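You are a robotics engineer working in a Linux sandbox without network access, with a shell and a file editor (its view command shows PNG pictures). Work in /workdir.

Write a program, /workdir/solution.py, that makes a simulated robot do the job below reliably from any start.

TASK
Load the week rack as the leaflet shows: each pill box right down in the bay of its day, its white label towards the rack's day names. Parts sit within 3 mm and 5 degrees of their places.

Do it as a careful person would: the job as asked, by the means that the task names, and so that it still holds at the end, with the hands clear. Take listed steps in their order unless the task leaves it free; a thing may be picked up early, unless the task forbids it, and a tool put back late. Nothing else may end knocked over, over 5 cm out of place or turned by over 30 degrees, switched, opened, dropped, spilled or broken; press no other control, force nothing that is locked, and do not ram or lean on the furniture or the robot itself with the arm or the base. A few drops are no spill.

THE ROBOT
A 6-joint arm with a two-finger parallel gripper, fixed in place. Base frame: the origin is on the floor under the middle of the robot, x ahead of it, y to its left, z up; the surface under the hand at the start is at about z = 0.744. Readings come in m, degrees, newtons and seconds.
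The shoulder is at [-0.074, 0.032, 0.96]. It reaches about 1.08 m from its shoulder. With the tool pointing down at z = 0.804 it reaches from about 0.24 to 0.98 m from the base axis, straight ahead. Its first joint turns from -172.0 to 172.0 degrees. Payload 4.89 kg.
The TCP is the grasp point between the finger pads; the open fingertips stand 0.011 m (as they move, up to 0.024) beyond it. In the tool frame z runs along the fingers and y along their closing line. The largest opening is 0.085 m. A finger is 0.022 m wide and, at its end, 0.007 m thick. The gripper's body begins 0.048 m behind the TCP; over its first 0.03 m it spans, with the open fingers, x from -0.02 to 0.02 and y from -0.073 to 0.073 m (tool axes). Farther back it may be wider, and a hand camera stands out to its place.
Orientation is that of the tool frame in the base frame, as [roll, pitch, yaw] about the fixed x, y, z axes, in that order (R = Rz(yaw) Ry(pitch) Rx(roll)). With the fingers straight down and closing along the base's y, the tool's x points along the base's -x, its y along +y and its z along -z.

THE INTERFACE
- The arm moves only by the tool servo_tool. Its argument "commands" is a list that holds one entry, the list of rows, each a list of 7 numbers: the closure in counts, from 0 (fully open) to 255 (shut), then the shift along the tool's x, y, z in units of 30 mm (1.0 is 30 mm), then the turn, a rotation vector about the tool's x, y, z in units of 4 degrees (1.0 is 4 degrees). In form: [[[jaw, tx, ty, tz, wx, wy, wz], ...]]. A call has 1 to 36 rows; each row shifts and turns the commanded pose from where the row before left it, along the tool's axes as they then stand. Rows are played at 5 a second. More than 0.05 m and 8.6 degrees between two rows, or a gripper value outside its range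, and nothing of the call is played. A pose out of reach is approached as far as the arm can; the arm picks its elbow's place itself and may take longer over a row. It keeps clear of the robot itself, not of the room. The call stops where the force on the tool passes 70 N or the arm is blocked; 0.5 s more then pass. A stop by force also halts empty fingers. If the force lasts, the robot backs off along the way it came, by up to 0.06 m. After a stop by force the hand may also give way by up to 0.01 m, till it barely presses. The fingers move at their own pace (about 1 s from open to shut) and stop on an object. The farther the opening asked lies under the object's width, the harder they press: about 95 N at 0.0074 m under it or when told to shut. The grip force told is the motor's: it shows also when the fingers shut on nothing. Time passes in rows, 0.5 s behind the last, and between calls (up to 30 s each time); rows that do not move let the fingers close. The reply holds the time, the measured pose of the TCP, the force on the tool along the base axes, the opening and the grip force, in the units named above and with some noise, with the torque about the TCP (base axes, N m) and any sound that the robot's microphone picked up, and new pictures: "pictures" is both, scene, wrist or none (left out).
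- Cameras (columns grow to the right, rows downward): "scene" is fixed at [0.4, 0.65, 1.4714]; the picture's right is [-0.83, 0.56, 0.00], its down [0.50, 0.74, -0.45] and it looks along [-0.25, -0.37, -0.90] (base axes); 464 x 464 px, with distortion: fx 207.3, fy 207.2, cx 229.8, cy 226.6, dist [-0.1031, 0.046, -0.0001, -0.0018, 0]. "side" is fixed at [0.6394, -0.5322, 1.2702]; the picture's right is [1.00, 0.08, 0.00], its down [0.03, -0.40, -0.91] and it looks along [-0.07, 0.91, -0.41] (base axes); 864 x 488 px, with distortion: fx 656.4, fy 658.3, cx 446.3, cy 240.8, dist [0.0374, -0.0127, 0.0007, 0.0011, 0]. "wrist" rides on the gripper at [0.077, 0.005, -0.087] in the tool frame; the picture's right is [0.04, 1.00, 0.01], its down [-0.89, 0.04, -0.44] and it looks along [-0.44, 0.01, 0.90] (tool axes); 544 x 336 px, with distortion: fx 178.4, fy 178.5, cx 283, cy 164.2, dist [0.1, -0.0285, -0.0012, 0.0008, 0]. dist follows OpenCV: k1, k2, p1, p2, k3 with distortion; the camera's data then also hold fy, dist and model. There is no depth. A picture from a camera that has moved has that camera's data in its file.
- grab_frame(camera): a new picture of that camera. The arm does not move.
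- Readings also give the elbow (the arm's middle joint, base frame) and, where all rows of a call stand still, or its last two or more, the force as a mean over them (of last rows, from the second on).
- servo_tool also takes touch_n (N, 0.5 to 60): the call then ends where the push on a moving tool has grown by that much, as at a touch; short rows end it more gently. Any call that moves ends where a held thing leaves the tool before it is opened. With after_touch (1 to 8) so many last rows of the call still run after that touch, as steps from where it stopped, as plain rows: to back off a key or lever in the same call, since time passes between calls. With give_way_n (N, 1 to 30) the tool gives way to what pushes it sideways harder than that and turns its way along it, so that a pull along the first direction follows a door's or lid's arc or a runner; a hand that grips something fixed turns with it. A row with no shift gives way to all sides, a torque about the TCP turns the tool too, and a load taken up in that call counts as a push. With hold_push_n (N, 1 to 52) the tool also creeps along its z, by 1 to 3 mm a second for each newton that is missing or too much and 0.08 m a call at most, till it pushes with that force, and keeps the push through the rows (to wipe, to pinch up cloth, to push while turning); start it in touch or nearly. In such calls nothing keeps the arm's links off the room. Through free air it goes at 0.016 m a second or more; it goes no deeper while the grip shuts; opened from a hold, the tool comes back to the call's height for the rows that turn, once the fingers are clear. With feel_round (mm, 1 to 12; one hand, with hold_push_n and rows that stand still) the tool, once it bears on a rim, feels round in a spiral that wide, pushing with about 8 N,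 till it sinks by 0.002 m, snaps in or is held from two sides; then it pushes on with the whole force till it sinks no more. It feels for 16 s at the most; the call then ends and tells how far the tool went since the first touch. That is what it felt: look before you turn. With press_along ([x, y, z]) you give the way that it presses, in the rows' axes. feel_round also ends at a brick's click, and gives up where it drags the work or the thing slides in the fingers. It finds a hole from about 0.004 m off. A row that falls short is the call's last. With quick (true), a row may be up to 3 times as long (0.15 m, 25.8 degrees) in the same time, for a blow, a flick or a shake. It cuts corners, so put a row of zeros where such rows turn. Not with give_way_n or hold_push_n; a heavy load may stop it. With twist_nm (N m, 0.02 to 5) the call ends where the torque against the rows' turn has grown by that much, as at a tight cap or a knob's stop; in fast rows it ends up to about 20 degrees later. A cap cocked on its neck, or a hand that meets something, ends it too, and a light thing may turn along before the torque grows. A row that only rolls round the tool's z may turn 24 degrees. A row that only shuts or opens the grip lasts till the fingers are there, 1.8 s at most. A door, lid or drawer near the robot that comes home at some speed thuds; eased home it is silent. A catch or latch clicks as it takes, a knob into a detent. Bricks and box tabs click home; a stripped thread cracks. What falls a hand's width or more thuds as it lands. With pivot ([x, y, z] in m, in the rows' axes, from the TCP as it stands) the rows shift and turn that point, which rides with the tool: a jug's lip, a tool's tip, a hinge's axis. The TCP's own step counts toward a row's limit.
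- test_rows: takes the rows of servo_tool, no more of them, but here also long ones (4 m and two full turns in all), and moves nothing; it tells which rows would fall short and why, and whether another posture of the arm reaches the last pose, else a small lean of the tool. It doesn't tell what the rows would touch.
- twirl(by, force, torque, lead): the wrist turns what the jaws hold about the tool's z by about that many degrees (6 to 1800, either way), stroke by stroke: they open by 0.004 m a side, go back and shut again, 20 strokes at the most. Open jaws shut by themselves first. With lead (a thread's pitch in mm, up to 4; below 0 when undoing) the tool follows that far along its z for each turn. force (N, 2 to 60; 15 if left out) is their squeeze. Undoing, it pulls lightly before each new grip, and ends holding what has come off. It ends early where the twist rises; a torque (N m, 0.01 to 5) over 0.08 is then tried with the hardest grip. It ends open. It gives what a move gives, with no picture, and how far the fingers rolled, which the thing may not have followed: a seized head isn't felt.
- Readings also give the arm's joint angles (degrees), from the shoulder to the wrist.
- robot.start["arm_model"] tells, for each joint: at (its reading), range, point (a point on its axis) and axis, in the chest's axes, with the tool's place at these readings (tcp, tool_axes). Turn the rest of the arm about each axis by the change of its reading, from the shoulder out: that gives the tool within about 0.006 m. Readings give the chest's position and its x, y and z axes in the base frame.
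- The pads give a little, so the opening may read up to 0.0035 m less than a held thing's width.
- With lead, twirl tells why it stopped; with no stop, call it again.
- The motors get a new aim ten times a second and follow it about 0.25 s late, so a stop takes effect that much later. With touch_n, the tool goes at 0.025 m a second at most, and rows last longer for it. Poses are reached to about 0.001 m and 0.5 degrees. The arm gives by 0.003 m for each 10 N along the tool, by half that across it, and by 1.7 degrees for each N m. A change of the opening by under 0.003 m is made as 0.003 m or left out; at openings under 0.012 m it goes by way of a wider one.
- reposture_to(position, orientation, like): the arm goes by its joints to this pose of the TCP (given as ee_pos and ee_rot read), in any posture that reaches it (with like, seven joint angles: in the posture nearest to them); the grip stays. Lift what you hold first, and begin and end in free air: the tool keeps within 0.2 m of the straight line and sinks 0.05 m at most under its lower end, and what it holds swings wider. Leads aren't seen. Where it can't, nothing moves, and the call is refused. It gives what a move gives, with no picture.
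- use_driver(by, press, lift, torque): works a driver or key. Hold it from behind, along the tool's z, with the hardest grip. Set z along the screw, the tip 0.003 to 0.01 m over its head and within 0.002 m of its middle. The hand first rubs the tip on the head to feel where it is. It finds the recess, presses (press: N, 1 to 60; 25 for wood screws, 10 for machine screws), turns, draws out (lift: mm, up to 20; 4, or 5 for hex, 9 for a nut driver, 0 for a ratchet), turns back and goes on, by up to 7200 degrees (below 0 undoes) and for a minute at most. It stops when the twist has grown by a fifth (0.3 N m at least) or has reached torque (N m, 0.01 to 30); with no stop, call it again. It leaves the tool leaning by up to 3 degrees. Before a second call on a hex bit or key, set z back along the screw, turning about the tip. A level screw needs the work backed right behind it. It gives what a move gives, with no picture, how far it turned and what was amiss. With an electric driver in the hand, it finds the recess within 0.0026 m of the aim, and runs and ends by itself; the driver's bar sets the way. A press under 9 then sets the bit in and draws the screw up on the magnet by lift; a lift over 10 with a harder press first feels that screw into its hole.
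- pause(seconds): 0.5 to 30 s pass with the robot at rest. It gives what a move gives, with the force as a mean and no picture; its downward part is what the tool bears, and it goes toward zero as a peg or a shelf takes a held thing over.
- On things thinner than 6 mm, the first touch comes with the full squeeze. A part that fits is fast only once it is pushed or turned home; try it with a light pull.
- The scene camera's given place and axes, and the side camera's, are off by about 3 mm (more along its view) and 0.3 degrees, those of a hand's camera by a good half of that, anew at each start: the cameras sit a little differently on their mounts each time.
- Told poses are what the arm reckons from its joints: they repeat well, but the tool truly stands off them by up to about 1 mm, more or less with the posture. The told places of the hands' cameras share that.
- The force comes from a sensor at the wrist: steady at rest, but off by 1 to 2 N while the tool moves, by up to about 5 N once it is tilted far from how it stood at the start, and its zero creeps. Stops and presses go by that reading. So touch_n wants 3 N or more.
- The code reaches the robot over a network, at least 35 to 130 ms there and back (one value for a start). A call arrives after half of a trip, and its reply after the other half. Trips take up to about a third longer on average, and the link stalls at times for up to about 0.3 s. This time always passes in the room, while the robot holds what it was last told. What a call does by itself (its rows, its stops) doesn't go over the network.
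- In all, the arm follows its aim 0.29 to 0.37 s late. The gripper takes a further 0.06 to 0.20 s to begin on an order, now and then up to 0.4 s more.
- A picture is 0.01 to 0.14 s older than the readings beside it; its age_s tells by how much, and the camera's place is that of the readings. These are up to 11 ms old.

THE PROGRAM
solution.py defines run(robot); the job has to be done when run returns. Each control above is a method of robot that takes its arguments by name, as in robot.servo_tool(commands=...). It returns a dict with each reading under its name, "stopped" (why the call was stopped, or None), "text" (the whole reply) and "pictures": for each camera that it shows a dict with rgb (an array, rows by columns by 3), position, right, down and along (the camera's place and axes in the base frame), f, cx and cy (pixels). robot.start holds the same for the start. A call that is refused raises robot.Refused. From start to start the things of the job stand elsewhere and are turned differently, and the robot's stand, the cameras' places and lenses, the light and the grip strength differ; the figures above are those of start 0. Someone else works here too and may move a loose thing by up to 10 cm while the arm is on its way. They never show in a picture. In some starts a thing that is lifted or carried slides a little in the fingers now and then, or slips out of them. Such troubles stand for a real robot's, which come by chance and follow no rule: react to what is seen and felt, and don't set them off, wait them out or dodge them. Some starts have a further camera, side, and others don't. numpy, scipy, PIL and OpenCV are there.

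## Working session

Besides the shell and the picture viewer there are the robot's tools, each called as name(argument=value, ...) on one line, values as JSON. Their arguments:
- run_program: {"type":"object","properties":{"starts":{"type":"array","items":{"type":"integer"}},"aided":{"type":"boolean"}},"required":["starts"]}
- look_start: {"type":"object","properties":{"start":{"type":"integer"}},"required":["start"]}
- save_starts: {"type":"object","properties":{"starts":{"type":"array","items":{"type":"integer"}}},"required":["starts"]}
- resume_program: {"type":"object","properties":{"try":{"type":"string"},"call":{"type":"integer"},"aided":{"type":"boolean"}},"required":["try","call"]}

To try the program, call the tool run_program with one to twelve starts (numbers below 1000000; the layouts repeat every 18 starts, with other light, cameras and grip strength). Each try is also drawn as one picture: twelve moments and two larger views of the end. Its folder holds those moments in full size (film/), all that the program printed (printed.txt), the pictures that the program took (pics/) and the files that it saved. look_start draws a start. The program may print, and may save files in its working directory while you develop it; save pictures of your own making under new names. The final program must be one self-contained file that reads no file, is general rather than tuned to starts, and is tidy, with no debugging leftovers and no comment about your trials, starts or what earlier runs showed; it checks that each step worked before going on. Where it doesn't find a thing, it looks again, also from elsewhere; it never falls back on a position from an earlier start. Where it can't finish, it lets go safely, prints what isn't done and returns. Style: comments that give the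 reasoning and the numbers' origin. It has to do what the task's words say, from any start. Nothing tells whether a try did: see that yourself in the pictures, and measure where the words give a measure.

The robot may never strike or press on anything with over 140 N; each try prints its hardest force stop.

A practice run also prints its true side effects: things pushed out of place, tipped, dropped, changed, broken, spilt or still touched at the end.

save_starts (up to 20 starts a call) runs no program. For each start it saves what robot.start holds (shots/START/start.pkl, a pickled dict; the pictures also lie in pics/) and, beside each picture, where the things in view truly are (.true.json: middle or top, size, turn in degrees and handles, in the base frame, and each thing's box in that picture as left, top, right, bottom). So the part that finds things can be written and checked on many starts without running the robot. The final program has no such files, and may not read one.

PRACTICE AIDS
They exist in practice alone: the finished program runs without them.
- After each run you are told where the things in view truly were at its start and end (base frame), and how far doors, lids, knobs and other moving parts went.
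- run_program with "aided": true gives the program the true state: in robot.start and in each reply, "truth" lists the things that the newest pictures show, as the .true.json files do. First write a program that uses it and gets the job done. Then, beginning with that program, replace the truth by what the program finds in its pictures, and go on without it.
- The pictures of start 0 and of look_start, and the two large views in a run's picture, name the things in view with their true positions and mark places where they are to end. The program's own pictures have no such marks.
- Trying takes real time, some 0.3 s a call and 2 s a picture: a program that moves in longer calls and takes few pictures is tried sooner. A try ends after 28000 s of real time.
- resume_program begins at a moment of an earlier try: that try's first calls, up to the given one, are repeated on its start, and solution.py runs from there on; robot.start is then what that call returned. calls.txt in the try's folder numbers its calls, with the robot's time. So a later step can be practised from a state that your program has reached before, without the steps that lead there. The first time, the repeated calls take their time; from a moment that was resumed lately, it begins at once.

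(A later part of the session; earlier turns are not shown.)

```bash
cd /workdir && sed -n 228,345p src/20_vision.py; cat src/30_arm.py
```

```text
        alike = (np.exp(-(np.angle(seen * np.conj(known)) / .45) ** 2)
                 * np.clip(np.abs(seen) / abs(known) * 2.5 - .5, 0, 1))
        pattern.append(((day - 3) * BAY_PITCH * scale, NAME_Y * scale,
                        cv2.blur(sample(np.float32(alike), pixels), (3, 3))))
    half = RACK_HALF * scale
    return [(value, Pose(pose.at + UP * (top_z - half[2]), pose.axes, half))
            for value, pose in best_matches(pattern, np.radians(np.arange(0, 360, 3)), 5)
            if value > .45]


def fit_rack(views, rack, reaches, solids=(), mount=None):
    """Fits the rack to the edges of its bays and names, sought ever nearer (reaches).

    With mount, the camera's mounting error and the rack's size are fitted too. Gives the rack,
    the share of its visible edges that agree, and the mounting error."""
    places, outward, days = rack_outline()
    # The spreads of the mount are the told ones: about 2 mm and 0.2 degrees.
    spread = np.array([.01, .01, .01, .1] + ([] if mount is None else
                                            [.04, .002, .002, .003, .004, .004, .004]))
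    x = np.zeros(4) if mount is None else np.r_[np.zeros(5), mount]
    # Going outward a bay turns from dark to light, and a name from its colour to wood.
    wood = np.array([.7, .58, .4])
    chroma = wood - RAINBOW[days] - (wood - RAINBOW[days]).mean(1, keepdims=True)
    expected = unit(np.where(days[:, None] < 0, wood, chroma))

    def posed(x):
        moved = rack.moved(x[:3], UP * x[3])
        if mount is not None:
            moved.half = rack.half * (1 + x[4])
            for view in views:
                view.remount(x[5:])
        return moved

    def misfit(x):
        points = on_rack(posed(x), places)
        return np.concatenate([edges.misfit(points)[shown] for edges, shown in found])

    for reach in reaches:
        now = posed(x)
        points, out = on_rack(now, places), outward @ now.axes.T
        found = [(Edges(view, points, np.cross(UP, out), out, reach,
                        lambda _, __, change: np.einsum("nsc,nc->ns", change, expected)),
                  view.shows(points, solids)) for view in views]
        if sum(shown.sum() for _, shown in found) < 12:
            return rack, 0., mount
        x = robust_fit(misfit, spread, x, found[-1][0].reach / 5)
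    return posed(x), np.mean(np.abs(misfit(x)) < .7), x[5:]


def names_agree(view, rack, solids):
    """Whether the rack's names that are in sight show their days' colours."""
    patches = np.array([name_patch(rack, day) for day in range(7)])
    shown = view.shows(patches, solids)
    seen = np.array([sample(view.classes[day], view.project(patches[day])) for day in range(7)])
    return shown.sum() > 30 and seen[shown].mean() > .4     # lettering takes up to a third


def read_palette(overview, views, rack):
    """The colours under this light: the days' and the wood's from the rack, the table's from
    round it."""
    def gather(points, solids=()):
        return np.concatenate([sample(view.rgb, view.project(points))[view.shows(points, solids)]
                               for view in views])

    colours = []
    for day in range(7):
        patch = gather(name_patch(rack, day))
        vivid = np.ptp(patch, axis=1)       # the lettering is the less vivid half
        colours.append(np.median(patch[vivid >= np.median(vivid)], 0))
    along = np.linspace(-.1, .1, 21)
    back_wall = (RACK_HALF[1] + BAY_Y + BAY_HALF[1]) / 2
    colours.append(np.median(gather(on_rack(rack, grid(along, [back_wall]))), 0))
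    round_it = rack.outer(grid(along * 1.5, [-.13, -.1, .1, .13], [-rack.half[2]]))
    colours.append(np.median(gather(round_it, [rack]), 0))
    return Palette(white_of(overview.rgb), np.float32(colours))


# ---------------------------------------------------------------------------------- the boxes

def on_label(points, margin=0.):
    """Whether points of a box's skin (design size) lie on one of its two white labels."""
    _, y, z = np.moveaxis(points, -1, 0)
    top = (z > BOX_HALF[2] - 1e-6) & (y < TOP_LABEL[1] + margin)
    end = (y < 1e-6 - BOX_HALF[1]) & (z > END_LABEL[0] - margin) & (z < END_LABEL[1] + margin)
    return top | end


def box_skin():
    """Tiles of about 6 mm over a box: middles, normals, areas and whether they are label."""
    counts, rows = np.array([4, 7, 8]), []
    for axis, side in itertools.product(range(3), (-1, 1)):
        ranges = [[side] if a == axis else (np.arange(n) * 2 + 1) / n - 1
                  for a, n in enumerate(counts)]
        area = np.prod(np.delete(2 * BOX_HALF / counts, axis))
        rows += [[*point, *np.eye(3)[axis] * side, area] for point in grid(*ranges) * BOX_HALF]
    rows = np.array(rows)
    return rows[:, :3], rows[:, 3:6], rows[:, 6], on_label(rows[:, :3])


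def box_ridges():
    """Points along a box's twelve edges, with the normals of the two faces that meet there."""
    rows, axes = [], np.eye(3)
    for (a, b), sa, sb in itertools.product(((0, 1), (0, 2), (1, 2)), (-1, 1), (-1, 1)):
        c = 3 - a - b
        for along in np.linspace(-1, 1, round(BOX_HALF[c] / .002)) * (BOX_HALF[c] - .004):
            rows.append([(axes[a] * sa + axes[b] * sb) * BOX_HALF + axes[c] * along,
                         axes[a] * sa, axes[b] * sb])
    return np.array(rows).swapaxes(0, 1)


def label_rim():
    """Points round the top label, with their outward directions."""
    middle = np.array([0, np.mean(TOP_LABEL), BOX_HALF[2]])
    half = np.array([LABEL_HALF_WIDTH, np.ptp(TOP_LABEL) / 2, 0])
    return np.array([[middle + (out + np.cross(UP, out) * part) * half, out]
                     for out in map(heading, np.arange(4) * np.pi / 2)
                     for part in np.linspace(-.7, .7, 5)]).swapaxes(0, 1)

# ---------------------------------------------------------------------------------- the hand

WIDE_OPEN = .085


def fingertip(opening):
    """How far the fingertips stand beyond the TCP: they swing on an arc, from the told 0.024 m
    when shut to 0.011 m when open."""
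    return .024 - .057 * (1 - np.sqrt(1 - ((opening / 2 - .005) / .057) ** 2))


def hand_solids(opening):
    """The gripper as cuboids in the tool's axes: its told sizes, the rest judged from pictures."""
    inner, tip = opening / 2, fingertip(opening)
    solids = [block((-.02, -.073, -.078), (.02, .073, -.048)),         # body
              block((-.06, -.05, -.19), (.05, .05, -.078)),            # motor and flange
              block((.05, -.025, -.13), (.115, .025, -.07))]           # camera
    for side in (-1, 1):
        solids += [block((-.011, side * inner, tip - .02), (.011, side * (inner + .008), tip)),
                   block((-.011, side * inner, tip - .038), (.011, side * (inner + .014), tip - .02)),
                   block((-.018, side * inner * .8, -.05), (.018, side * (inner + .03), tip - .038))]
    return solids


@functools.lru_cache(maxsize=None)
def hand_points(opening_mm):
    """Points over the gripper's surface, 4 mm apart on the fingers and wider on large parts."""
    points = []
    for solid in hand_solids(opening_mm / 1000):
        counts = np.clip(np.ceil(solid.half / .002) + 1, 2, 7).astype(int)
        cube = grid(*[np.linspace(-1, 1, count) for count in counts])
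        points.append(solid.outer(cube[np.abs(cube).max(1) == 1] * solid.half))
    return np.vstack(points)


def corners(box):
    return box.outer(grid(*[(-1, 1)] * 3) * box.half)


def lean_of(tool):
    return np.arccos(np.clip(-tool.axes[2, 2], -1, 1))


class Arm:
    """Moves the tool along checked paths and takes the wrist camera's pictures."""

    ROW_SHIFT, ROW_TURN = .030, np.radians(4)       # the units of a servo_tool row
    MOST_TURN = np.radians(8)                       # a row may turn 8.6 degrees
    MOST_STRETCH = .992                             # keeps the elbow 14 degrees from straight
    LINK_RADIUS = .085                              # covers a wrist housing's corners, with a margin

    def __init__(self, robot):
        self.robot, self.reading = robot, robot.start
        model = robot.start["arm_model"]
        joints, axes = np.array(model["point"]), np.array(model["axis"])
        self.base = joints[0] + robot.start["chest position"]
        self.length = sum(np.linalg.norm(np.cross(joints[b] - joints[a], axes[1]))
                          for a, b in ((1, 3), (3, 4)))
        self.side_offset = (joints[5] - joints[0]) @ axes[1]
        self.wrist_offset = abs((joints[6] - joints[5]) @ axes[5])
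        self.tool_length = (model["tcp"] - joints[5]) @ axes[6]
        self.most_roll = np.radians(model["range"][6][1] - 2)
        self.aim, self.opening = self.tool, WIDE_OPEN
        self.held = None                            # the held box's pose in the tool's axes
        self.held_width = 0.

    @property
    def tool(self):
        angles = self.reading["ee_rot"]
        return Pose(self.reading["ee_pos"], Rotation.from_euler("xyz", angles, True).as_matrix())

    @property
    def load(self):
        return -self.reading["ft_force"][2]

    def outward(self, point):
        return unit((point - self.base) * [1, 1, 0])

    def wrist(self, place, pointing):
        """For a TCP place and tool direction: the tool's x when the last joint reads zero, the
        middles of the three wrist housings, and the share of its length the arm stretches to."""
        last = place - self.tool_length * pointing
        x, y, _ = last - self.base
        side = heading(np.arctan2(y, x) + np.arccos(min(self.side_offset / np.hypot(x, y), 1)))
        back = unit(np.cross(side, pointing))
        middle = last + self.wrist_offset * back
        first = middle - self.side_offset * side
        return back, np.array([last, middle, first]), np.linalg.norm(first - self.base) / self.length

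    def posed(self, place, pointing, roll):
        """A tool pose by the last joint's angle; at zero the camera is on the robot's side."""
        x = turn(pointing * roll) @ self.wrist(place, pointing)[0]
        return Pose(place, np.column_stack([x, np.cross(pointing, x), pointing]))

    def roll(self, tool):
        x, y, _ = self.wrist(tool.at, tool.axes[:, 2])[0] @ tool.axes
        return np.arctan2(-y, x)

    def overreach(self, tool):
        return (self.wrist(tool.at, tool.axes[:, 2])[2] - self.MOST_STRETCH) * self.length

    def links(self, tool):
        """Points along the wrist and the forearm; the elbow lies above the line they follow."""
        housings = self.wrist(tool.at, tool.axes[:, 2])[1]
        return np.vstack([housings, np.linspace(housings[-1], self.base, 12)[1:6]])

    def bulk(self, tool):
        """Points over the hand and over what it holds."""
        points = hand_points(round(self.reading["finger_gap"] * 1000))
        return tool.outer(points if self.held is None else np.vstack([points, corners(self.held)]))

    def play(self, poses, step=.04, rest=1, **options):
        """Goes through the poses in straight lines; tells whether the last one was reached."""
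        jaw = float(np.clip(255 * (1 - self.opening / WIDE_OPEN), 0, 255))
        rows, start = [], self.aim
        for end in poses:
            shift, spin = end.at - start.at, turn_between(start.axes, end.axes)
            count = int(max(np.linalg.norm(shift) / step, np.linalg.norm(spin) / self.MOST_TURN)) + 1
            for done in range(count):
                axes = start.axes @ turn(spin * done / count)
                rows.append([jaw, *shift @ axes / count / self.ROW_SHIFT,
                             *spin / count / self.ROW_TURN])
            start = end
        rows = np.array(rows + [[jaw] + [0.] * 6] * rest)
        for part in np.array_split(rows, -(-len(rows) // 36)):         # 36 rows to a call
            try:
                self.reading = self.robot.servo_tool(commands=[part.tolist()], **options)
            except self.robot.Refused as refusal:
                raise Trouble(f"a move was refused: {refusal}") from refusal
            if self.reading["stopped"]:
                break
        tool, stopped = self.tool, self.reading["stopped"]
        # Rows count from the robot's own commanded pose. That is reckoned along, and drawn half
        # way to the readings: the joints' play makes a full correction overshoot.
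        self.aim = tool if stopped or not tool.near(start, .004, 2) else Pose(
            (start.at + tool.at) / 2, start.axes @ turn(turn_between(start.axes, tool.axes) / 2))
        if self.held is not None and not self.grips():
            self.held = None
            raise Trouble("it slipped out of the fingers")
        return not stopped

    def grips(self):
        """Fingers that have lost their box close to the opening asked and stop pressing."""
        return self.reading["finger_force"] > 3 and self.reading["finger_gap"] > self.held_width - .003

    def go(self, poses, **options):
        if not self.play(poses, **options):
            raise Trouble(f"the arm {self.reading['stopped']}")

    def set_opening(self, opening):
        self.opening = opening
        self.play([], rest=3)

    def travel(self, target, floor, fence):
        """Goes up, across and down to the target, with all of the hand above the floor height
        and on the robot's side of the fence's solids. The last joint stays in its range."""
        def cleared(tool):
            tool = tool.moved(UP * max(floor - self.bulk(tool)[:, 2].min(), 0))
            for _ in range(30):
                gaps = [solid.distance(self.bulk(tool)).min() for solid in fence]
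                if self.overreach(tool) < .002 and min(gaps, default=1) > .003:
                    break
                tool = tool.moved(-.005 * self.outward(tool.at))
            return tool

        start, end = cleared(self.aim), cleared(target)
        rolls = np.clip([self.roll(start), self.roll(end)], -self.most_roll, self.most_roll)
        tipping = np.linalg.norm(end.axes[:, 2] - start.axes[:, 2])
        count = int(max(np.linalg.norm(end.at - start.at) / .038,
                        (np.ptp(rolls) + tipping) / self.MOST_TURN * 1.2)) + 1
        across = [cleared(self.posed(start.at + t * (end.at - start.at),
                                     unit(start.axes[:, 2] * (1 - t) + end.axes[:, 2] * t),
                                     rolls @ [1 - t, t]))
                  for t in np.arange(1, count) / count]
        self.go([start, *across, end, target])

    def picture(self):
        gripper = hand_solids(self.reading["finger_gap"])
        in_front = [self.tool @ solid for solid in gripper if solid.at[2] > -.07]
        return View(self.robot.grab_frame(camera="wrist")["pictures"]["wrist"], in_front)
```

```bash
cd /workdir && sed -n 1,360p src/40_job.py
```

```text
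# ---------------------------------------------------------------------------------- looking

class Scene:
    """What is known of the table, the rack and the boxes, and the ways to find out."""

    def __init__(self, arm):
        self.arm = arm
        self.rack = self.table = self.palette = None
        self.mount = np.zeros(6)
        self.boxes = {}                     # day: pose, of those whose pose is known
        self.hints = {}                     # day: where to start looking for one that is not

    @property
    def box_half(self):
        return BOX_HALF * scale_of(self.rack)

    @property
    def entered(self):
        """A box that stands less proud than this has its foot clearly under the bay's rim."""
        return BAY_DEPTH * scale_of(self.rack) - .003

    def solids(self, but=None):
        return [self.rack] + [box for day, box in self.boxes.items() if day != but]

    def around(self, day, place, within=.1):
        return [solid for solid in self.solids(day) if solid.distance(place) < within]

    def forget(self, day):
        """A box that is not on record was last in the hand, so it is sought under the hand."""
        self.hints[day] = self.boxes.pop(day, self.arm.tool).at

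    def floor(self):
        """The height to travel above: a finger's breadth over a box in the rack or on a tray."""
        if self.table is None:
            return ROUGH_TABLE_Z + .1
        tops = [box.at[2] + box.extent(UP) for box in [seat_of(self.rack, 0), *self.boxes.values()]]
        return max(tops) + .015

    def travel(self, target):
        self.arm.travel(target, self.floor(), self.table.leaflet if self.table else [])

    def look(self, pose=None):
        if pose is not None:
            self.travel(pose)
        view = self.arm.picture()
        view.remount(self.mount)
        if self.palette:
            view.classes = self.palette.classify(view.rgb)
        return view

    def overview(self, direction):
        """High over the table's near side, leaning so that the camera looks out over it."""
        place = self.arm.base * [1, 1, 0] + .54 * direction + UP * (ROUGH_TABLE_Z + .38)
        return self.arm.posed(place, unit(.45 * direction - UP), 0.)

    def viewpoint(self, point, side, distance, height):
        """A pose with the camera that far to one side of a point and the TCP that high over the
        table; leaning, and drawn in, as far as reach and the leaflet ask."""
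        arm, out = self.arm, self.arm.outward(point)
        camera = point * [1, 1, 0] + side * distance + UP * (self.table.z + height + .085)
        level = np.column_stack([side, np.cross(side, UP), -UP])
        for drawn_in, lean in itertools.product(np.arange(0, .6, .02), np.arange(0, .5, .08)):
            axes = turn(np.cross(out, UP) * lean) @ level
            tool = Pose(camera - drawn_in * out - axes @ [.078, 0, -.085], axes)   # its told place
            roll = np.clip(arm.roll(tool), .05 - arm.most_roll, arm.most_roll - .05)
            tool = arm.posed(tool.at, axes[:, 2], roll)
            if arm.overreach(tool) < 0 and all(solid.distance(arm.bulk(tool)).min() > .02
                                               for solid in self.table.leaflet):
                break
        return tool

    def survey(self):
        """Finds the rack, calibrates on it, maps the table and notes the boxes in sight."""
        arm = self.arm
        first = arm.outward(arm.tool.at)
        for swing in np.radians([0, -45, 45, -90, 90, -135, 135]):
            direction = turn(UP * swing) @ first
            if direction[0] < -.85:         # the first joint does not turn right round
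                continue
            overview = self.look(self.overview(direction))
            guesses = rack_guesses(overview, ROUGH_TABLE_Z + 2 * RACK_HALF[2], .97)
            if guesses and guesses[0][0] > .55 and arm.outward(guesses[0][1].at) @ direction < .99:
                overview = self.look(self.overview(arm.outward(guesses[0][1].at)))
                guesses = rack_guesses(overview, ROUGH_TABLE_Z + 2 * RACK_HALF[2], .97)
            if guesses and guesses[0][0] > .6 and self.calibrate(overview, guesses[0][1]):
                break
        else:
            raise Trouble("the rack was not found")
        overview.remount(self.mount)
        overview.classes = self.palette.classify(overview.rgb)
        self.table = Table(overview, self.rack)
        for day in range(7):
            self.spot(overview, day)

    def calibrate(self, overview, rough):
        """Views the rack from several sides. A mounting error of the camera turns with the hand
        while the rack stays put, which tells the two apart."""
        arm, out = self.arm, self.arm.outward(rough.at)

        def view_from(height, roll, lean):
            tool = arm.posed(rough.at + UP * height, unit(lean * out - UP), roll)
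            return self.look(tool.moved(-out * 1.2 * max(arm.overreach(tool), 0)))

        views = [view_from(.17, 0, 0)]
        fits = [fit_rack(views, guess, (.011, .007, .004, .002))
                for _, guess in rack_guesses(views[0], rough.at[2] + rough.half[2], .97)]
        rough, share, _ = max(fits, key=lambda fit: fit[1], default=(None, 0, None))
        if share < .5:
            return False
        views += [view_from(*way) for way in ((.1, 0, .45), (.11, -2.1, 0), (.11, 2.1, 0), (.11, 0, 0))]
        rack, share, mount = fit_rack(views, rough, (.009, .005, .003, .002), mount=np.zeros(6))
        if share < .7:
            return False
        self.rack, self.mount = rack, mount
        self.palette = read_palette(overview, views[1:], rack)
        return True

    def check_rack(self, view):
        """Fits the rack anew, as it may have been moved; tells whether it shows."""
        riding = {day: self.rack.inverse() @ box for day, box in self.boxes.items()
                  if self.in_bay(day)}
        others = [box for day, box in self.boxes.items() if day not in riding]
        if self.arm.held is not None:
            others.append(self.arm.tool @ self.arm.held)

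        def fitted(guess, reaches):
            hiding = others + [guess @ box for box in riding.values()]
            rack, share, _ = fit_rack([view], guess, reaches, hiding)
            # The bays repeat, so only the names' colours show that the fit is not one bay off.
            return rack, share * (names_agree(view, rack, hiding)
                                  and abs(rack.at[2] - rack.half[2] - self.table.z) < .004)

        rack, share = fitted(self.rack, (.004, .002, .0015))
        if share < .6:
            guesses = rack_guesses(view, self.rack.at[2] + self.rack.half[2], scale_of(self.rack))
            rack, share = max([fitted(guess, (.01, .006, .003, .002))
                               for guess in [self.rack] + [guess for _, guess in guesses]],
                              key=lambda fit: fit[1])
        if share < .55:
            return False
        self.rack = rack
        self.boxes.update({day: rack @ box for day, box in riding.items()})
        return True

    def find_rack_again(self):
        out = self.arm.outward(self.rack.at)
        poses = [self.viewpoint(self.rack.at, turn(UP * angle) @ -out, .04, height)
                 for angle, height in ((0, .2), (1.5, .2), (-1.5, .2), (0, .32))]
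        if not any(self.check_rack(self.look(pose)) for pose in poses):
            raise Trouble("the rack is no longer to be seen")

    def in_bay(self, day):
        """Whether a day's box stands in its bay the right way round, be it right down or not."""
        box, seat = self.boxes[day], seat_of(self.rack, day)
        proud = box.at[2] - seat.at[2]
        return proud < self.entered and box.near(seat.moved(UP * proud), .009, 15)

    def seated(self, day):
        """Whether a day's box was last seen within the task's 3 mm and 5 degrees of its seat."""
        return self.boxes[day].near(seat_of(self.rack, day), .003, 5)

    def sighting(self, view, day, near):
        """The day's colour in a view at the largest patch that could be a box near a point."""
        for middle, mask in patches_of(view, day, self.rack):
            if np.linalg.norm(np.cross(near - view.camera.at, view.ray(middle))) < .05:
                return Sighting(view, day, self.rack, mask, self.around(day, near))
        return None

    def spot(self, view, day, convincing=Found.sure):
        """Notes a day's box if it stands in a view; else gives places where its colour shows."""
        z, places = self.table.z + self.box_half[2] + TRAY_FLOOR / 2, []
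        for middle, mask in patches_of(view, day, self.rack):
            place = view.point_at(middle, z)
            area = (view.classes[day] * mask).sum() / view.span(1., place) ** 2
            # A box shows between 7 and 40 square centimetres of its colour.
            if (.0003 < area < .006 and self.table.inside(place) > .01
                    and not any(solid.hides(view.camera.at, place) for solid in self.table.leaflet)):
                sighting = Sighting(view, day, self.rack, mask, self.around(day, place))
                found = locate_box([sighting], place, self.box_half, standing=True)
                if convincing(found):
                    self.boxes[day] = found.pose
                    return []
                places.append((found.overlap, place))
        return [place for overlap, place in sorted(places, key=lambda p: -p[0]) if overlap > .25]

    def inspect(self, day, place):
        """Views something of a day's colour from several sides and fits a box in any attitude."""
        out = self.arm.outward(place)
        # The first view is from high up: until it looks like a box, its height is not known.
        ways, views, sides = [(-out, .06, .2), (turn(UP * 1.4) @ -out, .12, .2)], [], []
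        while ways:
            side, distance, height = ways.pop(0)
            views.append(self.look(self.viewpoint(place, side, distance, height)))
            sightings = list(filter(None, (self.sighting(view, day, place) for view in views)))
            if not sightings:
                return False
            place = crossing([each.view.camera.at for each in sightings],
                             [each.ray for each in sightings], place)
            if ways:
                continue
            found = locate_box(sightings, place, self.box_half, standing=False)
            if found.overlap < .45:
                return False
            # Close views follow, each from a new side and as nearly facing the top label as it can.
            facing = found.pose.axes[:, 2] - .3 * found.pose.axes[:, 1] - .1 * out
            fresh = [side for side in map(heading, np.radians(np.arange(0, 360, 20)))
                     if all(side @ used < .35 for used in sides)]
            if fresh and not (len(sides) >= 2 and found.sure()):
                sides.append(max(fresh, key=lambda side: side @ facing))
                top = max(self.floor(), found.pose.at[2] + found.pose.extent(UP) + .015)
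                ways.append((sides[-1], .12, top + .025 - self.table.z))
        if found.shaped():
            self.boxes[day] = settled(found.pose)
            for view in views:
                self.table.update(view, self.solids())
        return found.shaped()

    def search(self, day):
        """Looks for a box where it was last, then over the whole table; tells whether it shows."""
        arm, towards = self.arm, self.arm.outward(self.rack.at)
        poses = [self.overview(turn(UP * swing) @ towards) for swing in (0, .5, -.5, 1, -1)]
        if day in self.hints:
            hint = self.hints[day]
            poses.insert(0, self.viewpoint(hint, -arm.outward(hint), .06, .22))
        poses.append(self.viewpoint(self.rack.at, towards, .12, .2))    # what the rack hides
        tried = []
        for pose in poses:
            view = self.look(pose)
            self.check_rack(view)
            for place in self.spot(view, day, Found.exact)[:3]:
                if all(np.linalg.norm(place - old) > .04 for old in tried):
                    tried.append(place)
                    if self.inspect(day, place):
                        break
            if day in self.boxes:
                return True
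        return False

    def refit(self, view, day):
        """Fits a known box anew in a view; tells whether it shows about where it was."""
        box = self.boxes[day]
        ways = freedoms(np.diag([.004, .004, .001]), [UP * .1])
        found = fit_box([Sighting(view, day, self.rack, None, self.around(day, box.at))], box, ways)
        sighting = upright(box) and not found.exact() and self.sighting(view, day, box.at)
        if sighting:
            middle = view.point_at(sighting.middle, box.at[2])
            found = max(found, locate_box([sighting], middle, box.half, standing=True),
                        key=lambda found: (found.sure(), found.merit()))
        good = found.sure() if upright(box) else found.shaped()
        if good:
            self.boxes[day] = found.pose
        return good

    def review(self, day, pose):
        """Takes a fresh look at a box and at what is near it, as any of it may have been moved."""
        view, place = self.look(pose), self.boxes[day].at
        if self.rack.distance(place) < .15:
            self.check_rack(view)
        for other in set(range(7)) - {day}:
            if other not in self.boxes or (not self.in_bay(other)
                                           and self.boxes[other].distance(place) < .2
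                                           and not self.refit(view, other)):
                self.spot(view, other)
        if not self.refit(view, day):
            raise Trouble("it does not show where it was")

    def measure_held(self, view, day, foot_hidden=False):
        """Fits the held box, which can slide and swing between the pads."""
        tool = self.arm.tool
        box, (x, y, z) = tool @ self.arm.held, tool.axes.T
        sighting = Sighting(view, day, self.rack, None, self.around(day, box.at))

        def best_fit(starts, ways):
            return max((fit_box([sighting], start, ways) for start in starts), key=Found.merit)

        ways = freedoms([x * .004, z * .004, y * .001], [y * .1, x * .01, z * .02])
        found = best_fit([box], ways)
        if not found.exact():
            slides = grid((0, -.007, .007), (0, -.008, .008, .016), (0, -.25, .25, -.5, .5))
            found = best_fit([box.moved(x * dx + z * dz, y * swing) for dx, dz, swing in slides], ways)
        if foot_hidden:
            # Such a fit drifts along the line of sight, so a plain slide up or down is preferred.
            slid = best_fit([box.moved(UP * dz) for dz in (0, .005, .01)], freedoms([UP * .002]))
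            if slid.shaped() and slid.merit() > found.merit() - .15:
                found = slid
        if not found.shaped():
            raise Trouble("it does not show in the fingers as expected")
        self.arm.held = tool.inverse() @ found.pose


# ---------------------------------------------------------------------------------- planning

Grip = namedtuple("Grip", "tool width opening")
LIFT = .085                                 # lifts a box's foot clear of the other boxes
LET_GO = .009                               # the fingers open by this much to let go


class Planner:
    """Chooses how to take a box and where to put it, so that the hand is clear at both ends."""

    def __init__(self, scene):
        self.scene, self.arm = scene, scene.arm

    def clearance(self, tool, opening, day, slack=0.):
        """The hand's least distance from all but the day's box; below zero too where the arm
        cannot take that pose and lift from it. Slack (0 to 1) gives up the reserve for that."""
        arm, scene = self.arm, self.scene
        if (max(arm.overreach(tool), arm.overreach(tool.moved(UP * LIFT))) > .002 * slack
                or abs(arm.roll(tool)) > arm.most_roll - .06 * (1 - slack)):
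            return -1.
        links = arm.links(tool)
        if (links[:, 2].min() < scene.table.z + TRAY_RIM + arm.LINK_RADIUS
                or any(solid.distance(links).min() < arm.LINK_RADIUS
                       for solid in scene.solids(day) + scene.table.leaflet)):
            return -1.
        points = tool.outer(hand_points(round(opening * 1000)))
        gaps = [(points[:, 2] - scene.table.ground(points)).min() + .001]
        gaps += [solid.distance(points).min() for solid in scene.around(day, tool.at, .25)]
        gaps += [solid.distance(points).min() - .008 for solid in scene.table.leaflet]
        return min(gaps)

    def strain(self, tool):
        """Upright tools, with the camera towards the robot, are preferred."""
        return lean_of(tool) ** 2 + .01 * self.arm.roll(tool) ** 2

    def open_spot(self, day, near, space):
        """The nearest bare spot of the table in easy reach, that far from the rack and boxes."""
        table = self.scene.table
        points, lack = table.points[table.bare], np.maximum(.07 - table.room()[table.bare], 0)
        for solid in self.scene.solids(day) + table.leaflet:
            lack = np.maximum(lack, space - solid.distance(points))
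        radius = np.linalg.norm((points - self.arm.base)[:, :2], axis=1)
        cost = (np.linalg.norm((points - near)[:, :2], axis=1) + 20 * lack
                + 5 * np.maximum(np.abs(radius - .62) - .12, 0))
        return points[cost.argmin()]

    def resting_poses(self, day, near):
        """Poses for a box in the open, in three ranks: upright, on a side or an end, and upside
        down. From each of them one move can take the box up by a rank."""
        def resting(space, *quarter_turns):
            spot = self.open_spot(day, near, space)
            boxes = [Pose(spot, axes @ turn(np.array(way) * np.pi / 2), self.scene.box_half)
                     for way in quarter_turns for axes in STANDING]
            return [box.moved(UP * box.extent(UP)) for box in boxes]

        def inward(box, axis):
            return box.axes[:, axis] @ self.arm.wrist(box.at, -UP)[0]

        # The last joint lacks a full turn, and must get round an upright box from either side.
        # To tip a box up, the hand leans over its top: that takes space, and reach if outward.
        return ([box for box in resting(.12, (0, 0, 0)) if abs(inward(box, 0)) < .93],
                [box for box in resting(.16, (0, 1, 0), (0, -1, 0), (1, 0, 0), (-1, 0, 0))
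                 if inward(box, 2) > 0],
                resting(.16, (0, 2, 0)))

    def placing(self, day, held, width, targets, slack=0.):
        """The easiest of the target poses for a box held like this, as (cost, target)."""
        tools = [(target @ held.inverse(), target) for target in targets]
        options = [(self.strain(tool), tool, target) for tool, target in tools if lean_of(tool) < 1.2]
        for cost, tool, target in sorted(options, key=lambda option: option[0]):
```

```bash
cd /workdir && sed -n 361,700p src/40_job.py; cat src/90_dev.py; cat build.sh ed.py rp.py lg.py
```

```text
            if all(self.clearance(tool, opening, day, slack) > .0035 - .003 * slack
                   for opening in (width, width + LET_GO)):
                return cost, target
        return None

    def pinches(self, box):
        """Tool poses that pinch a box by any pair of its faces, as (cost, tool, width)."""
        for axis, side in itertools.product(range(3), (-1, 1)):
            closing, width = box.axes[:, axis] * side, 2 * box.half[axis]
            if abs(closing[2]) > .65:
                continue
            up = unit(UP - closing * closing[2])
            level = np.cross(closing, up)
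            spare = box.extent(level) - .012
            pad = grid(np.arange(-.01, .011, .002), [0], fingertip(width) - np.arange(.001, .03, .002))
            for lean, depth, shift in itertools.product(
                    np.radians(np.arange(-60, 61, 6)), (.016, .011, .006, .002, -.001, -.004),
                    (0, -spare, spare) if spare > .005 else (0,)):
                # The spot of the pads that lies 0.01 m behind the tips goes so deep under the top.
                pointing = turn(closing * lean) @ -up
                spot = box.at + up * (box.extent(up) - depth) + level * shift
                tool = Pose(spot - pointing * (fingertip(width) - .01),
                            np.column_stack([np.cross(closing, pointing), closing, pointing]))
                bearing = np.mean(box.distance(tool.outer(pad)) < 0)
                if bearing > .17:           # a square centimetre of each pad
                    yield self.strain(tool) + .7 / bearing + 15 * abs(shift), tool, width

    def clear_grip(self, day, tool, width):
        """The pinch as (further cost, grip), or None if the hand cannot get there."""
        if self.clearance(tool, width, day) < .003:
            return None
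        # The opening is shared out between room for the box and room for its neighbours.
        room, opening = max((min(self.clearance(tool, width + 2 * gap, day), gap * .7),
                             width + 2 * gap) for gap in (.009, .006, .0035))
        return (100 * max(.004 - room, 0), Grip(tool, width, opening)) if room > .0015 else None

    def fits_bay(self, held):
        """Only a grip on the two narrow ends leaves the fingers clear of the next bays."""
        return abs(held.axes[1, 1]) > .9 and -held.axes[2, 2] > np.cos(np.radians(25))

    def choose_grip(self, day, to_bay):
        """A grip that takes the box straight to its bay, if that is wanted and can be done; else
        one that takes it to a better resting pose than it has. None if there is neither."""
        box, seat = self.scene.boxes[day], [seat_of(self.scene.rack, day)]
        pinches = sorted(self.pinches(box), key=lambda pinch: pinch[0])
        clear_grip = functools.lru_cache(maxsize=None)(self.clear_grip)
        for targets in (seat, *self.resting_poses(day, box.at)):
            if targets is not seat and any(box.near(target, .03, 8) for target in targets):
                break
            least, best = np.inf, None
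            for cost, tool, width in pinches:
                if cost > least:
                    break
                held = tool.inverse() @ box
                if targets is seat:
                    if not (to_bay and upright(box) and self.fits_bay(held)):
                        continue
                    # From Sunday's side the camera looks over empty bays and sees more.
                    cost += .05 * (held.axes[0, 0] < 0)
                grip = clear_grip(day, tool, width)
                placing = grip and self.placing(day, held, width, targets)
                if placing and cost + grip[0] + placing[0] < least:
                    least, best = cost + grip[0] + placing[0], grip[1]
            if best:
                return best
        return None

    def choose_target(self, day, to_bay):
        """The tool pose at which to let the held box go, and whether that is in its bay."""
        held, width = self.arm.held, self.arm.held_width
        seat = [seat_of(self.scene.rack, day)] if to_bay and self.fits_bay(held) else []
        for targets in (seat, *self.resting_poses(day, (self.arm.tool @ held).at)):
            placing = self.placing(day, held, width, targets, slack=1.)
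            if placing:
                return placing[1] @ held.inverse(), targets is seat
        raise Trouble("no place was found to put it, the way it sits in the fingers")

    def pressing(self, day):
        """The tool pose at which the shut fingertips lie on the middle of a seated box's top."""
        arm, seat = self.arm, seat_of(self.scene.rack, day)
        top, roll = seat.outer(UP * seat.half), np.clip(arm.roll(arm.tool), -2.8, 2.8)
        for lean in np.arange(0, .7, .1):
            tool = arm.posed(top, unit(lean * arm.outward(top) - UP), roll)
            points = tool.outer(hand_points(0))
            tool = tool.moved(top - points[points[:, 2] < points[:, 2].min() + .0005].mean(0))
            if arm.overreach(tool.moved(UP * .04)) < 0:
                break
        return tool


# ---------------------------------------------------------------------------------- the job

class Job:
    TOUCH = 5.          # newtons: well over the moving sensor's 2 N, and harmless to the parts
    FIRM = 20.          # for a box that sits tight in its bay
    HARDEST = 55.       # over the 49 N that push fits are said to need at most
    SQUEEZE = .0055     # asked under the box's width, for a grip of up to about 50 N
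    STAGES = 10         # for each box; one that has fallen over needs up to four

    def __init__(self, robot):
        self.arm = Arm(robot)
        self.scene = Scene(self.arm)
        self.planner = Planner(self.scene)
        self.done = set()

    def above(self, tool):
        """The pose over a tool pose from which the hand comes down between its own fingers'
        planes, with all that it holds over the travelling height."""
        closing = tool.axes[:, 1]
        up = UP - closing * closing[2]
        rise = self.scene.floor() + .003 - self.arm.bulk(tool)[:, 2].min()
        return tool.moved(up / up[2] * max(rise, .02))

    def pick(self, day, to_bay):
        """Takes a box, after a fresh look from just over it. False if no grip is clear."""
        arm, scene = self.arm, self.scene
        grip, arm.opening = self.planner.choose_grip(day, to_bay), WIDE_OPEN
        for _ in range(3):
            place = scene.boxes[day].at
            scene.review(day, self.above(grip.tool) if grip
                         else scene.viewpoint(place, -arm.outward(place), .06, .14))
            grip = self.planner.choose_grip(day, to_bay)
            if grip is None:
                return False
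            if self.above(grip.tool).near(arm.tool, .025, 15):
                break
        arm.opening = grip.opening
        scene.travel(self.above(grip.tool))
        free = arm.load
        arm.play([grip.tool], step=.005, touch_n=self.TOUCH)
        if not arm.tool.near(grip.tool, .004, 3):
            raise Trouble("the fingers did not get down to it")
        arm.set_opening(grip.width - self.SQUEEZE)
        arm.held_width = arm.reading["finger_gap"]
        if abs(arm.held_width - grip.width) > .004 or not arm.grips():
            raise Trouble(f"the fingers closed to {arm.held_width:.4f} m, not {grip.width:.4f} m")
        arm.held = arm.tool.inverse() @ scene.boxes.pop(day)
        arm.held.at[1] = 0                  # the fingers centre it
        if not self.lifts(free):
            self.let_go(day)
            raise Trouble("something heavy comes up with it")
        return True

    def lifts(self, free):
        """Lifts the held box a little, or puts it back if the load grows over that of the free
        hand: a box weighs under 1 N, and one end of the rack about 4 N."""
        arm, start = self.arm, self.arm.tool
        arm.go([start.moved(UP * .02)], step=.007, rest=2)
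        light = arm.load - free < 2.7
        if not light:
            arm.go([start], step=.005)
        return light

    def deliver(self, day, to_bay):
        """Carries the held box over its target, sees how it sits in the fingers and where the
        target is now, and puts it down. Tells whether it was felt to reach its bay's floor."""
        arm, scene = self.arm, self.scene
        tool, in_bay = self.planner.choose_target(day, to_bay)
        for _ in range(8):
            view = scene.look(self.above(tool))
            scene.measure_held(view, day)
            if not in_bay:
                scene.table.update(view, scene.solids() + [arm.tool @ arm.held])
            elif not scene.check_rack(view):
                scene.find_rack_again()
            tool, in_bay = self.planner.choose_target(day, to_bay)
            if self.above(tool).near(arm.tool, .03, 20):
                scene.travel(self.above(tool))
                if self.enter_bay(day) if in_bay else self.lower(tool):
                    home = in_bay and self.push_home(day)
                    self.let_go(day)
                    return home
        raise Trouble("it could not be put where it was to go")

    def lower(self, tool):
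        """Lowers the held box till it bears; tells whether that is about at the table's height."""
        self.arm.play([tool.moved(-UP * .01)], step=.004, touch_n=self.TOUCH)
        return self.arm.tool.at[2] - tool.at[2] < .008

    def bay_pose(self, day, proud):
        """The tool pose at which the held box stands that high over its seat."""
        return seat_of(self.scene.rack, day).moved(UP * proud) @ self.arm.held.inverse()

    def proud(self, day):
        return self.arm.tool.at[2] - self.bay_pose(day, 0).at[2]

    def push(self, tool, force):
        """Pushes down to a tool pose with at most that force; tells whether it took the force.
        The arm gives by 0.3 mm for each newton, so the aim lies well deeper than that."""
        deeper = tool.moved(-UP * (.0003 * force + .008))
        return not self.arm.play([deeper], step=.003, touch_n=force)

    def enter_bay(self, day):
        """Lines the held box up just over its bay and pushes its foot in; tells whether it went."""
        arm, scene = self.arm, self.scene
        if not arm.play([self.bay_pose(day, BAY_DEPTH + .006)], step=.005, touch_n=self.TOUCH):
            return False
        view, free = scene.look(), arm.load
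        scene.measure_held(view, day, foot_hidden=True)
        if not (scene.check_rack(view) and self.bay_pose(day, self.proud(day)).near(arm.tool, .005, 5)):
            return False                    # the rack or the box has shifted
        arm.go([self.bay_pose(day, BAY_DEPTH + .005)], step=.005, rest=0)
        arm.play([self.bay_pose(day, BAY_DEPTH / 2)], step=.003, touch_n=self.FIRM)
        # On the rim a weak grip slides down the box, so the tool's height alone does not tell.
        scene.measure_held(scene.look(), day, foot_hidden=True)
        return self.proud(day) < scene.entered or not self.lifts(free)

    def push_home(self, day):
        """Pushes the held box on down; tells whether it stopped hard at its seat's height. It is
        not drawn back from here on, as a tight box would lift the rack."""
        return self.push(self.bay_pose(day, 0), self.FIRM) and abs(self.proud(day)) < .0015

    def let_go(self, day):
        arm = self.arm
        self.scene.boxes[day], arm.held = settled(arm.tool @ arm.held), None
        self.withdraw()

    def withdraw(self):
        arm = self.arm
        arm.set_opening(min(arm.reading["finger_gap"] + LET_GO, WIDE_OPEN))
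        arm.go([self.above(arm.aim)], step=.015)

    def press(self, day):
        """Presses a box that stands in its bay right down, with the shut fingertips."""
        arm, tool = self.arm, self.planner.pressing(day)
        self.scene.travel(self.above(tool).moved(UP * (fingertip(0) - fingertip(WIDE_OPEN))))
        arm.set_opening(0.)
        for force in (self.FIRM, self.HARDEST):
            self.push(tool, force)
            proud = arm.tool.at[2] - tool.at[2]
            if proud < .0015:
                break
        arm.go([self.above(arm.aim)], step=.015)
        arm.set_opening(WIDE_OPEN)
        if abs(proud) > .003:
            raise Trouble(f"when pressed, its top is felt {proud:+.4f} m from its seated height")
        self.scene.boxes[day] = seat_of(self.scene.rack, day)

    def set_aside(self, day):
        picked = self.pick(day, to_bay=False)
        if picked:
            self.deliver(day, to_bay=False)
        return picked

    def make_room(self, day):
        """Sets aside the loose box that stands nearest to this one or to its bay."""
        scene = self.scene
        places = np.array([scene.boxes[day].at, seat_of(scene.rack, day).at])
        gaps = {other: box.distance(places).min() for other, box in scene.boxes.items()
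                if other != day and not scene.in_bay(other)}
        if not any(self.attempt(self.set_aside, other)
                   for other in sorted(gaps, key=gaps.get) if gaps[other] < .12):
            raise Trouble("no grip on it is clear")

    def advance(self, day):
        """Takes a box one stage on; tells whether it is now right down in its bay."""
        scene, home = self.scene, False
        if not scene.in_bay(day):
            if not self.pick(day, to_bay=True):
                self.make_room(day)
                return False
            home = self.deliver(day, to_bay=True)
        if scene.in_bay(day):
            scene.review(day, None if home else self.above(self.planner.pressing(day)))
        if scene.in_bay(day) and not (home and scene.seated(day)):
            self.press(day)
        return scene.in_bay(day)

    def attempt(self, step, day):
        """Runs a step on a box. After a trouble the hand is emptied without dropping anything,
        and the box has to be found anew."""
        arm = self.arm
        try:
            return step(day)
        except Trouble as trouble:
            print(f"{DAYS[day]}'s box: {trouble}")
        with contextlib.suppress(Trouble):
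            if arm.held is not None:
                tool, _ = self.planner.choose_target(day, to_bay=False)
                self.scene.travel(self.above(tool))
        with contextlib.suppress(Trouble):
            if arm.held is not None:
                self.lower(arm.aim.moved(UP * (self.scene.table.z - arm.bulk(arm.aim)[:, 2].min())))
        arm.held = None
        self.scene.forget(day)
        self.withdraw()
        arm.opening = WIDE_OPEN
        return False

    def load(self, day):
        for _ in range(self.STAGES):
            if day not in self.scene.boxes and not self.attempt(self.scene.search, day):
                print(f"{DAYS[day]}'s box is nowhere to be seen")
                return
            if self.attempt(self.advance, day):
                self.done.add(day)
                return

    def check(self):
        """Looks the rack over. A box counts as done only if it shows in its seat in some view."""
        scene, unseen = self.scene, set(self.done)
        self.arm.opening = WIDE_OPEN
        for day, angle in ((3, 0), (1, -.8), (5, .8)):
            side = turn(UP * angle) @ -scene.rack.axes[:, 1]
            view = scene.look(scene.viewpoint(seat_of(scene.rack, day).at, side, .05, .12))
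            if not scene.check_rack(view):
                scene.find_rack_again()
            unseen -= {day for day in unseen if scene.refit(view, day) and scene.seated(day)}
            if not unseen:
                return
        self.done -= unseen

    def run(self):
        try:
            self.scene.survey()
            for _ in range(3):
                for day in sorted(set(range(7)) - self.done):
                    self.load(day)
                self.check()
                if len(self.done) == 7:
                    break
            rack = self.scene.rack.at
            self.scene.travel(self.scene.viewpoint(rack, -self.arm.outward(rack), .2, .25))
        except Trouble as trouble:
            print(f"Stopped: {trouble}")
        left = [name for day, name in enumerate(DAYS) if day not in self.done]
        print(f"Not seen right down in their bays: {', '.join(left)}" if left
              else "All seven boxes are right down in their bays.")


def run(robot):
    Job(robot).run()


# ---- development harness (not part of the final program)
import pickle as _pk, time as _tm, traceback as _tb, builtins as _bi
_run = run
_LOG = []
def _say(*a):
    with open('dev.txt', 'a') as f: _bi.print(f'[{len(_LOG)}]', *a, file=f)
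def print(*a):
    _say('PRINT', *a); _bi.print(*a)
def _fmt(x):
    if isinstance(x, Found): return f'Found({_fmt(x.pose)} ov{x.overlap:.2f} ed{x.edges:.2f} lb{x.label:.2f})'
    if isinstance(x, Pose): return f"<{' '.join(f'{v*1000:.1f}' for v in x.at)}|{' '.join(f'{v:.1f}' for v in Rotation.from_matrix(x.axes).as_euler('xyz', True))}>"
    if isinstance(x, (tuple, list)): return '(' + ', '.join(map(_fmt, x)) + ')'
    if isinstance(x, np.ndarray): return np.array2string(x, precision=4, suppress_small=True)
    if isinstance(x, (float, np.floating)): return f'{x:.4f}'
    return str(x) if isinstance(x, (int, str, bool, np.bool_, type(None))) else type(x).__name__
def _trace(owner, name, extra=None):
    f = getattr(owner, name) if owner else globals()[name]
    def g(*a, **k):
        r = f(*a, **k)
        _say(name, *[x for x in a if isinstance(x, int)], '->', _fmt(r), _fmt(extra(*a)) if extra else ''); return r
    if owner: setattr(owner, name, g)
    else: globals()[name] = g
_FITS = []
_fit_box = fit_box
def fit_box(*a):
    r = _fit_box(*a); _FITS.append(r); return r
def _best(*a):
    r = (len(_FITS), max(_FITS, key=Found.merit) if _FITS else None); _FITS.clear(); return r
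_trace(Scene, 'refit', _best); _trace(Scene, 'spot', _best); _trace(Scene, 'inspect', lambda s, d, p: (_best()[0], s.boxes.get(d)))
_trace(Scene, 'measure_held', lambda s, *a: (_best(), s.arm.held))
_trace(Planner, 'choose_grip'); _trace(Planner, 'choose_target'); _trace(Table, 'find_leaflet')
for _n in ('enter_bay', 'push_home'): _trace(Job, _n, lambda s, d: seat_of(s.scene.rack, d).inverse() @ s.arm.tool @ s.arm.held)
_trace(Planner, 'pressing'); _trace(Scene, 'seated', lambda s, d: seat_of(s.rack, d).inverse() @ s.boxes[d])
_RF = []
_fit_rack = fit_rack
def fit_rack(*a, **k):
    r = _fit_rack(*a, **k); _RF.append(r); return r
def _bestrack(*a):
    r = (len(_RF), max(_RF[-1:] if len(_RF[-1][2] if _RF[-1][2] is not None else []) else _RF, key=lambda r: r[1])); _RF.clear(); return r
_trace(Scene, 'check_rack', _bestrack); _trace(Scene, 'calibrate', _bestrack)
_locate = locate_box
def locate_box(s, m, h, standing):
    r = _locate(s, m, h, standing)
    if not standing: _say('locate6', len(s), _fmt(r))
    return r
class _Rec:
    def __init__(s, r): s.r = r; s.start = r.start; s.Refused = r.Refused
    def __getattr__(s, n):
        def f(**k):
            r = getattr(s.r, n)(**k); _LOG.append((n, k, r))
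            if n != 'grab_frame' and (r['stopped'] or 'sound' in r['text'] or 'feel_round' in k):
                _say('STOP', {a: b for a, b in k.items() if a != 'commands'}, (r['stopped'] or '').replace('the force on the tool changed by as much as was asked', 'touch').split(';')[0][:110], r['ee_pos'], r['ft_force'], r['finger_gap'], r['finger_force'], [l for l in r['text'].split('\n') if 'sound' in l])
            return r
        return f
def run(robot):
    import warnings; warnings.filterwarnings('ignore', 'Gimbal')
    t = _tm.process_time()
    try: _run(_Rec(robot))
    except Exception:
        _say(_tb.format_exc()); raise
    finally:
        _say('cpu', round(_tm.process_time() - t))
        if not getattr(robot, 'replay', False) is True: _pk.dump((robot.start, _LOG), open('log.pkl', 'wb'))
#!/bin/bash
# ./build.sh [dev]
cd /workdir; cat src/[0-8]*.py > solution.py; cp solution.py sol.py
if [ "$1" = dev ]; then cat src/9*.py >> solution.py; fi
python3 -c "import solution"
V='src/20_vision.py'; J='src/40_job.py'; A='src/30_arm.py'; H='src/10_head.py'; D='src/90_dev.py'
def sub(f,a,b,n=1):
    s=open(f).read(); assert s.count(a)>=1,(f,a); open(f,'w').write(s.replace(a,b,n))
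def between(f,a,b,new):
    s=open(f).read(); i=s.index(a); j=s.index(b,i+1); open(f,'w').write(s[:i]+new+s[j:])
"""replay helpers: rebuild the scene's calibration from a logged run"""
import sol, numpy as np, pickle
from sol import *
from lg import load
class Replay:
    class Refused(Exception): pass
    def __init__(s, run): s.start, s.L = load(run); s.i=0
    def __getattr__(s,n):
        def f(**k):
            m,_,r=s.L[s.i]; assert m==n,(s.i,m,n); s.i+=1; return r
        return f
def scene_of(run):
    r=Replay(run); j=Job(r); j.scene.survey(); return r,j
def view_at(r,j,i):
    k=i-2
    while r.L[k][0]=='grab_frame': k-=1
    j.arm.reading=r.L[k][2]; j.arm.aim=j.arm.tool; r.i=i-1
    return j.scene.look()
def classes_rgb(v,p):
    cols=np.vstack([RAINBOW,[[.45,.35,.3],[.1,.3,.3],[1,1,1],[0,0,0]]])
    return np.uint8(np.einsum('kij,kc->ijc',v.classes,cols).clip(0,1)*255)
import pickle, sys, numpy as np
from mont import mont
def load(run): return pickle.load(open(f'runs/{run}/log.pkl','rb'))
if __name__=='__main__':
    st,L=load(sys.argv[1]); a,b=int(sys.argv[2]),int(sys.argv[3])
    ims=[];tags=[]
    for i,(n,k,r) in enumerate(L,1):
        if a<=i<=b:
            if n=='grab_frame':
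                ims.append(list(r['pictures'].values())[0]['rgb']);tags.append(str(i))
            else: print(i,n,len(k.get('commands',[[]])[0]),{x:y for x,y in k.items() if x!='commands'},r['time_s'],r['ee_pos'],r['ee_rot'],r['ft_force'],r['ft_torque'],r['finger_gap'],r['finger_force'],(r['stopped'] or '')[:30])
    if ims: mont(ims[:12],3,'pics/m.png',tags[:12])
```

```bash
cd /workdir && sed -n 190,236p src/20_vision.py; cat runs/010_start7/dev.txt; python3 lg.py 010_start7 1 11; cat mont.py
```

```text
def on_rack(rack, flat):
    """Base-frame points of (x, y) places on the rack's top, given at the design's size."""
    flat = np.asarray(flat, float)
    height = np.full(flat.shape[:-1] + (1,), RACK_HALF[2])
    return rack.outer(np.concatenate([flat, height], -1) * scale_of(rack))


def seat_of(rack, day):
    """The pose of a day's box when it is right down in its bay."""
    scale = scale_of(rack)
    mouth = on_rack(rack, [(day - 3) * BAY_PITCH, BAY_Y])
    return Pose(mouth + UP * (BOX_HALF[2] - BAY_DEPTH) * scale, rack.axes, BOX_HALF * scale)


def name_patch(rack, day, part=.8, count=7):
    spread = np.linspace(-part, part, count)
    return on_rack(rack, grid(spread, spread) * NAME_HALF + [(day - 3) * BAY_PITCH, NAME_Y])


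def rack_outline():
    """Points round every bay and name: place, outward direction, and day (-1 for a bay)."""
    rows = []
    for day in range(7):
        for y, half, kind in ((BAY_Y, BAY_HALF, -1), (NAME_Y, NAME_HALF, day)):
            for out in np.array([[1, 0], [-1, 0], [0, 1], [0, -1]]):
                for part in (-.65, -.22, .22, .65):
                    place = (out + out[::-1] * part) * half + [(day - 3) * BAY_PITCH, y]
                    rows.append([*place, *out, 0, kind])
    rows = np.array(rows)
    return rows[:, :2], rows[:, 2:5], rows[:, 5].astype(int)


def rack_guesses(view, top_z, scale):
    """Rough poses of the rack, from rows of patches in the rainbow's order; the best first."""
    seen = tint(view.rgb / white_of(view.rgb))
    pixels, pattern = view.project(map_points(top_z)), []
    for day, known in enumerate(tint(RAINBOW)):
        alike = (np.exp(-(np.angle(seen * np.conj(known)) / .45) ** 2)
                 * np.clip(np.abs(seen) / abs(known) * 2.5 - .5, 0, 1))
        pattern.append(((day - 3) * BAY_PITCH * scale, NAME_Y * scale,
                        cv2.blur(sample(np.float32(alike), pixels), (3, 3))))
    half = RACK_HALF * scale
    return [(value, Pose(pose.at + UP * (top_z - half[2]), pose.axes, half))
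            for value, pose in best_matches(pattern, np.radians(np.arange(0, 360, 3)), 5)
            if value > .45]

[11] PRINT Stopped: the rack was not found
[11] PRINT Not seen right down in their bays: Monday, Tuesday, Wednesday, Thursday, Friday, Saturday, Sunday
[11] cpu 1
1 servo_tool 22 {} 5.0 [-0.1535, 0.4965, 1.1238] [172.7, 23.0, -84.8] [0.0, 0.5, 0.0] [-0.07, 0.02, -0.01] 0.0853 0.0 
3 servo_tool 14 {} 6.4 [-0.1308, 0.4965, 1.1239] [172.6, 23.0, -86.8] [-0.4, 0.5, 0.5] [-0.11, -0.04, -0.02] 0.0853 0.1 
5 servo_tool 23 {} 7.8 [-0.1299, 0.4957, 1.1236] [172.7, 23.0, -87.3] [0.0, 0.4, 0.4] [-0.09, 0.01, -0.01] 0.0853 0.0 
7 servo_tool 36 {} 9.2 [-0.13, 0.4957, 1.1235] [172.7, 23.0, -87.3] [0.0, 0.2, 0.6] [-0.07, 0.02, -0.01] 0.0853 0.0 
9 servo_tool 19 {} 10.6 [-0.13, 0.4957, 1.1235] [172.7, 23.0, -87.3] [-0.1, 0.1, -0.1] [-0.01, 0.0, -0.02] 0.0853 0.0 
10 servo_tool 18 {} 11.4 [-0.1299, 0.4957, 1.1235] [172.7, 23.0, -87.3] [0.3, 0.6, 0.6] [-0.12, 0.04, 0.01] 0.0853 0.1 
import pickle,sys,cv2,numpy as np
def mont(ims,n,name,tags=None):
    ims=[np.ascontiguousarray(i) for i in ims]
    if tags:
        for i,t in zip(ims,tags): cv2.putText(i,str(t),(3,14),0,0.5,(255,255,0),1)
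    while len(ims)%n: ims.append(np.zeros_like(ims[0]))
    cv2.imwrite(name,np.vstack([np.hstack(ims[i:i+n]) for i in range(0,len(ims),n)])[...,::-1])
if __name__=='__main__':
    L=pickle.load(open(sys.argv[1],'rb'))
    mont([l['reply']['pictures']['wrist']['rgb'].copy() for l in L],3,'pics/m.png',[l['tag'] for l in L])
```

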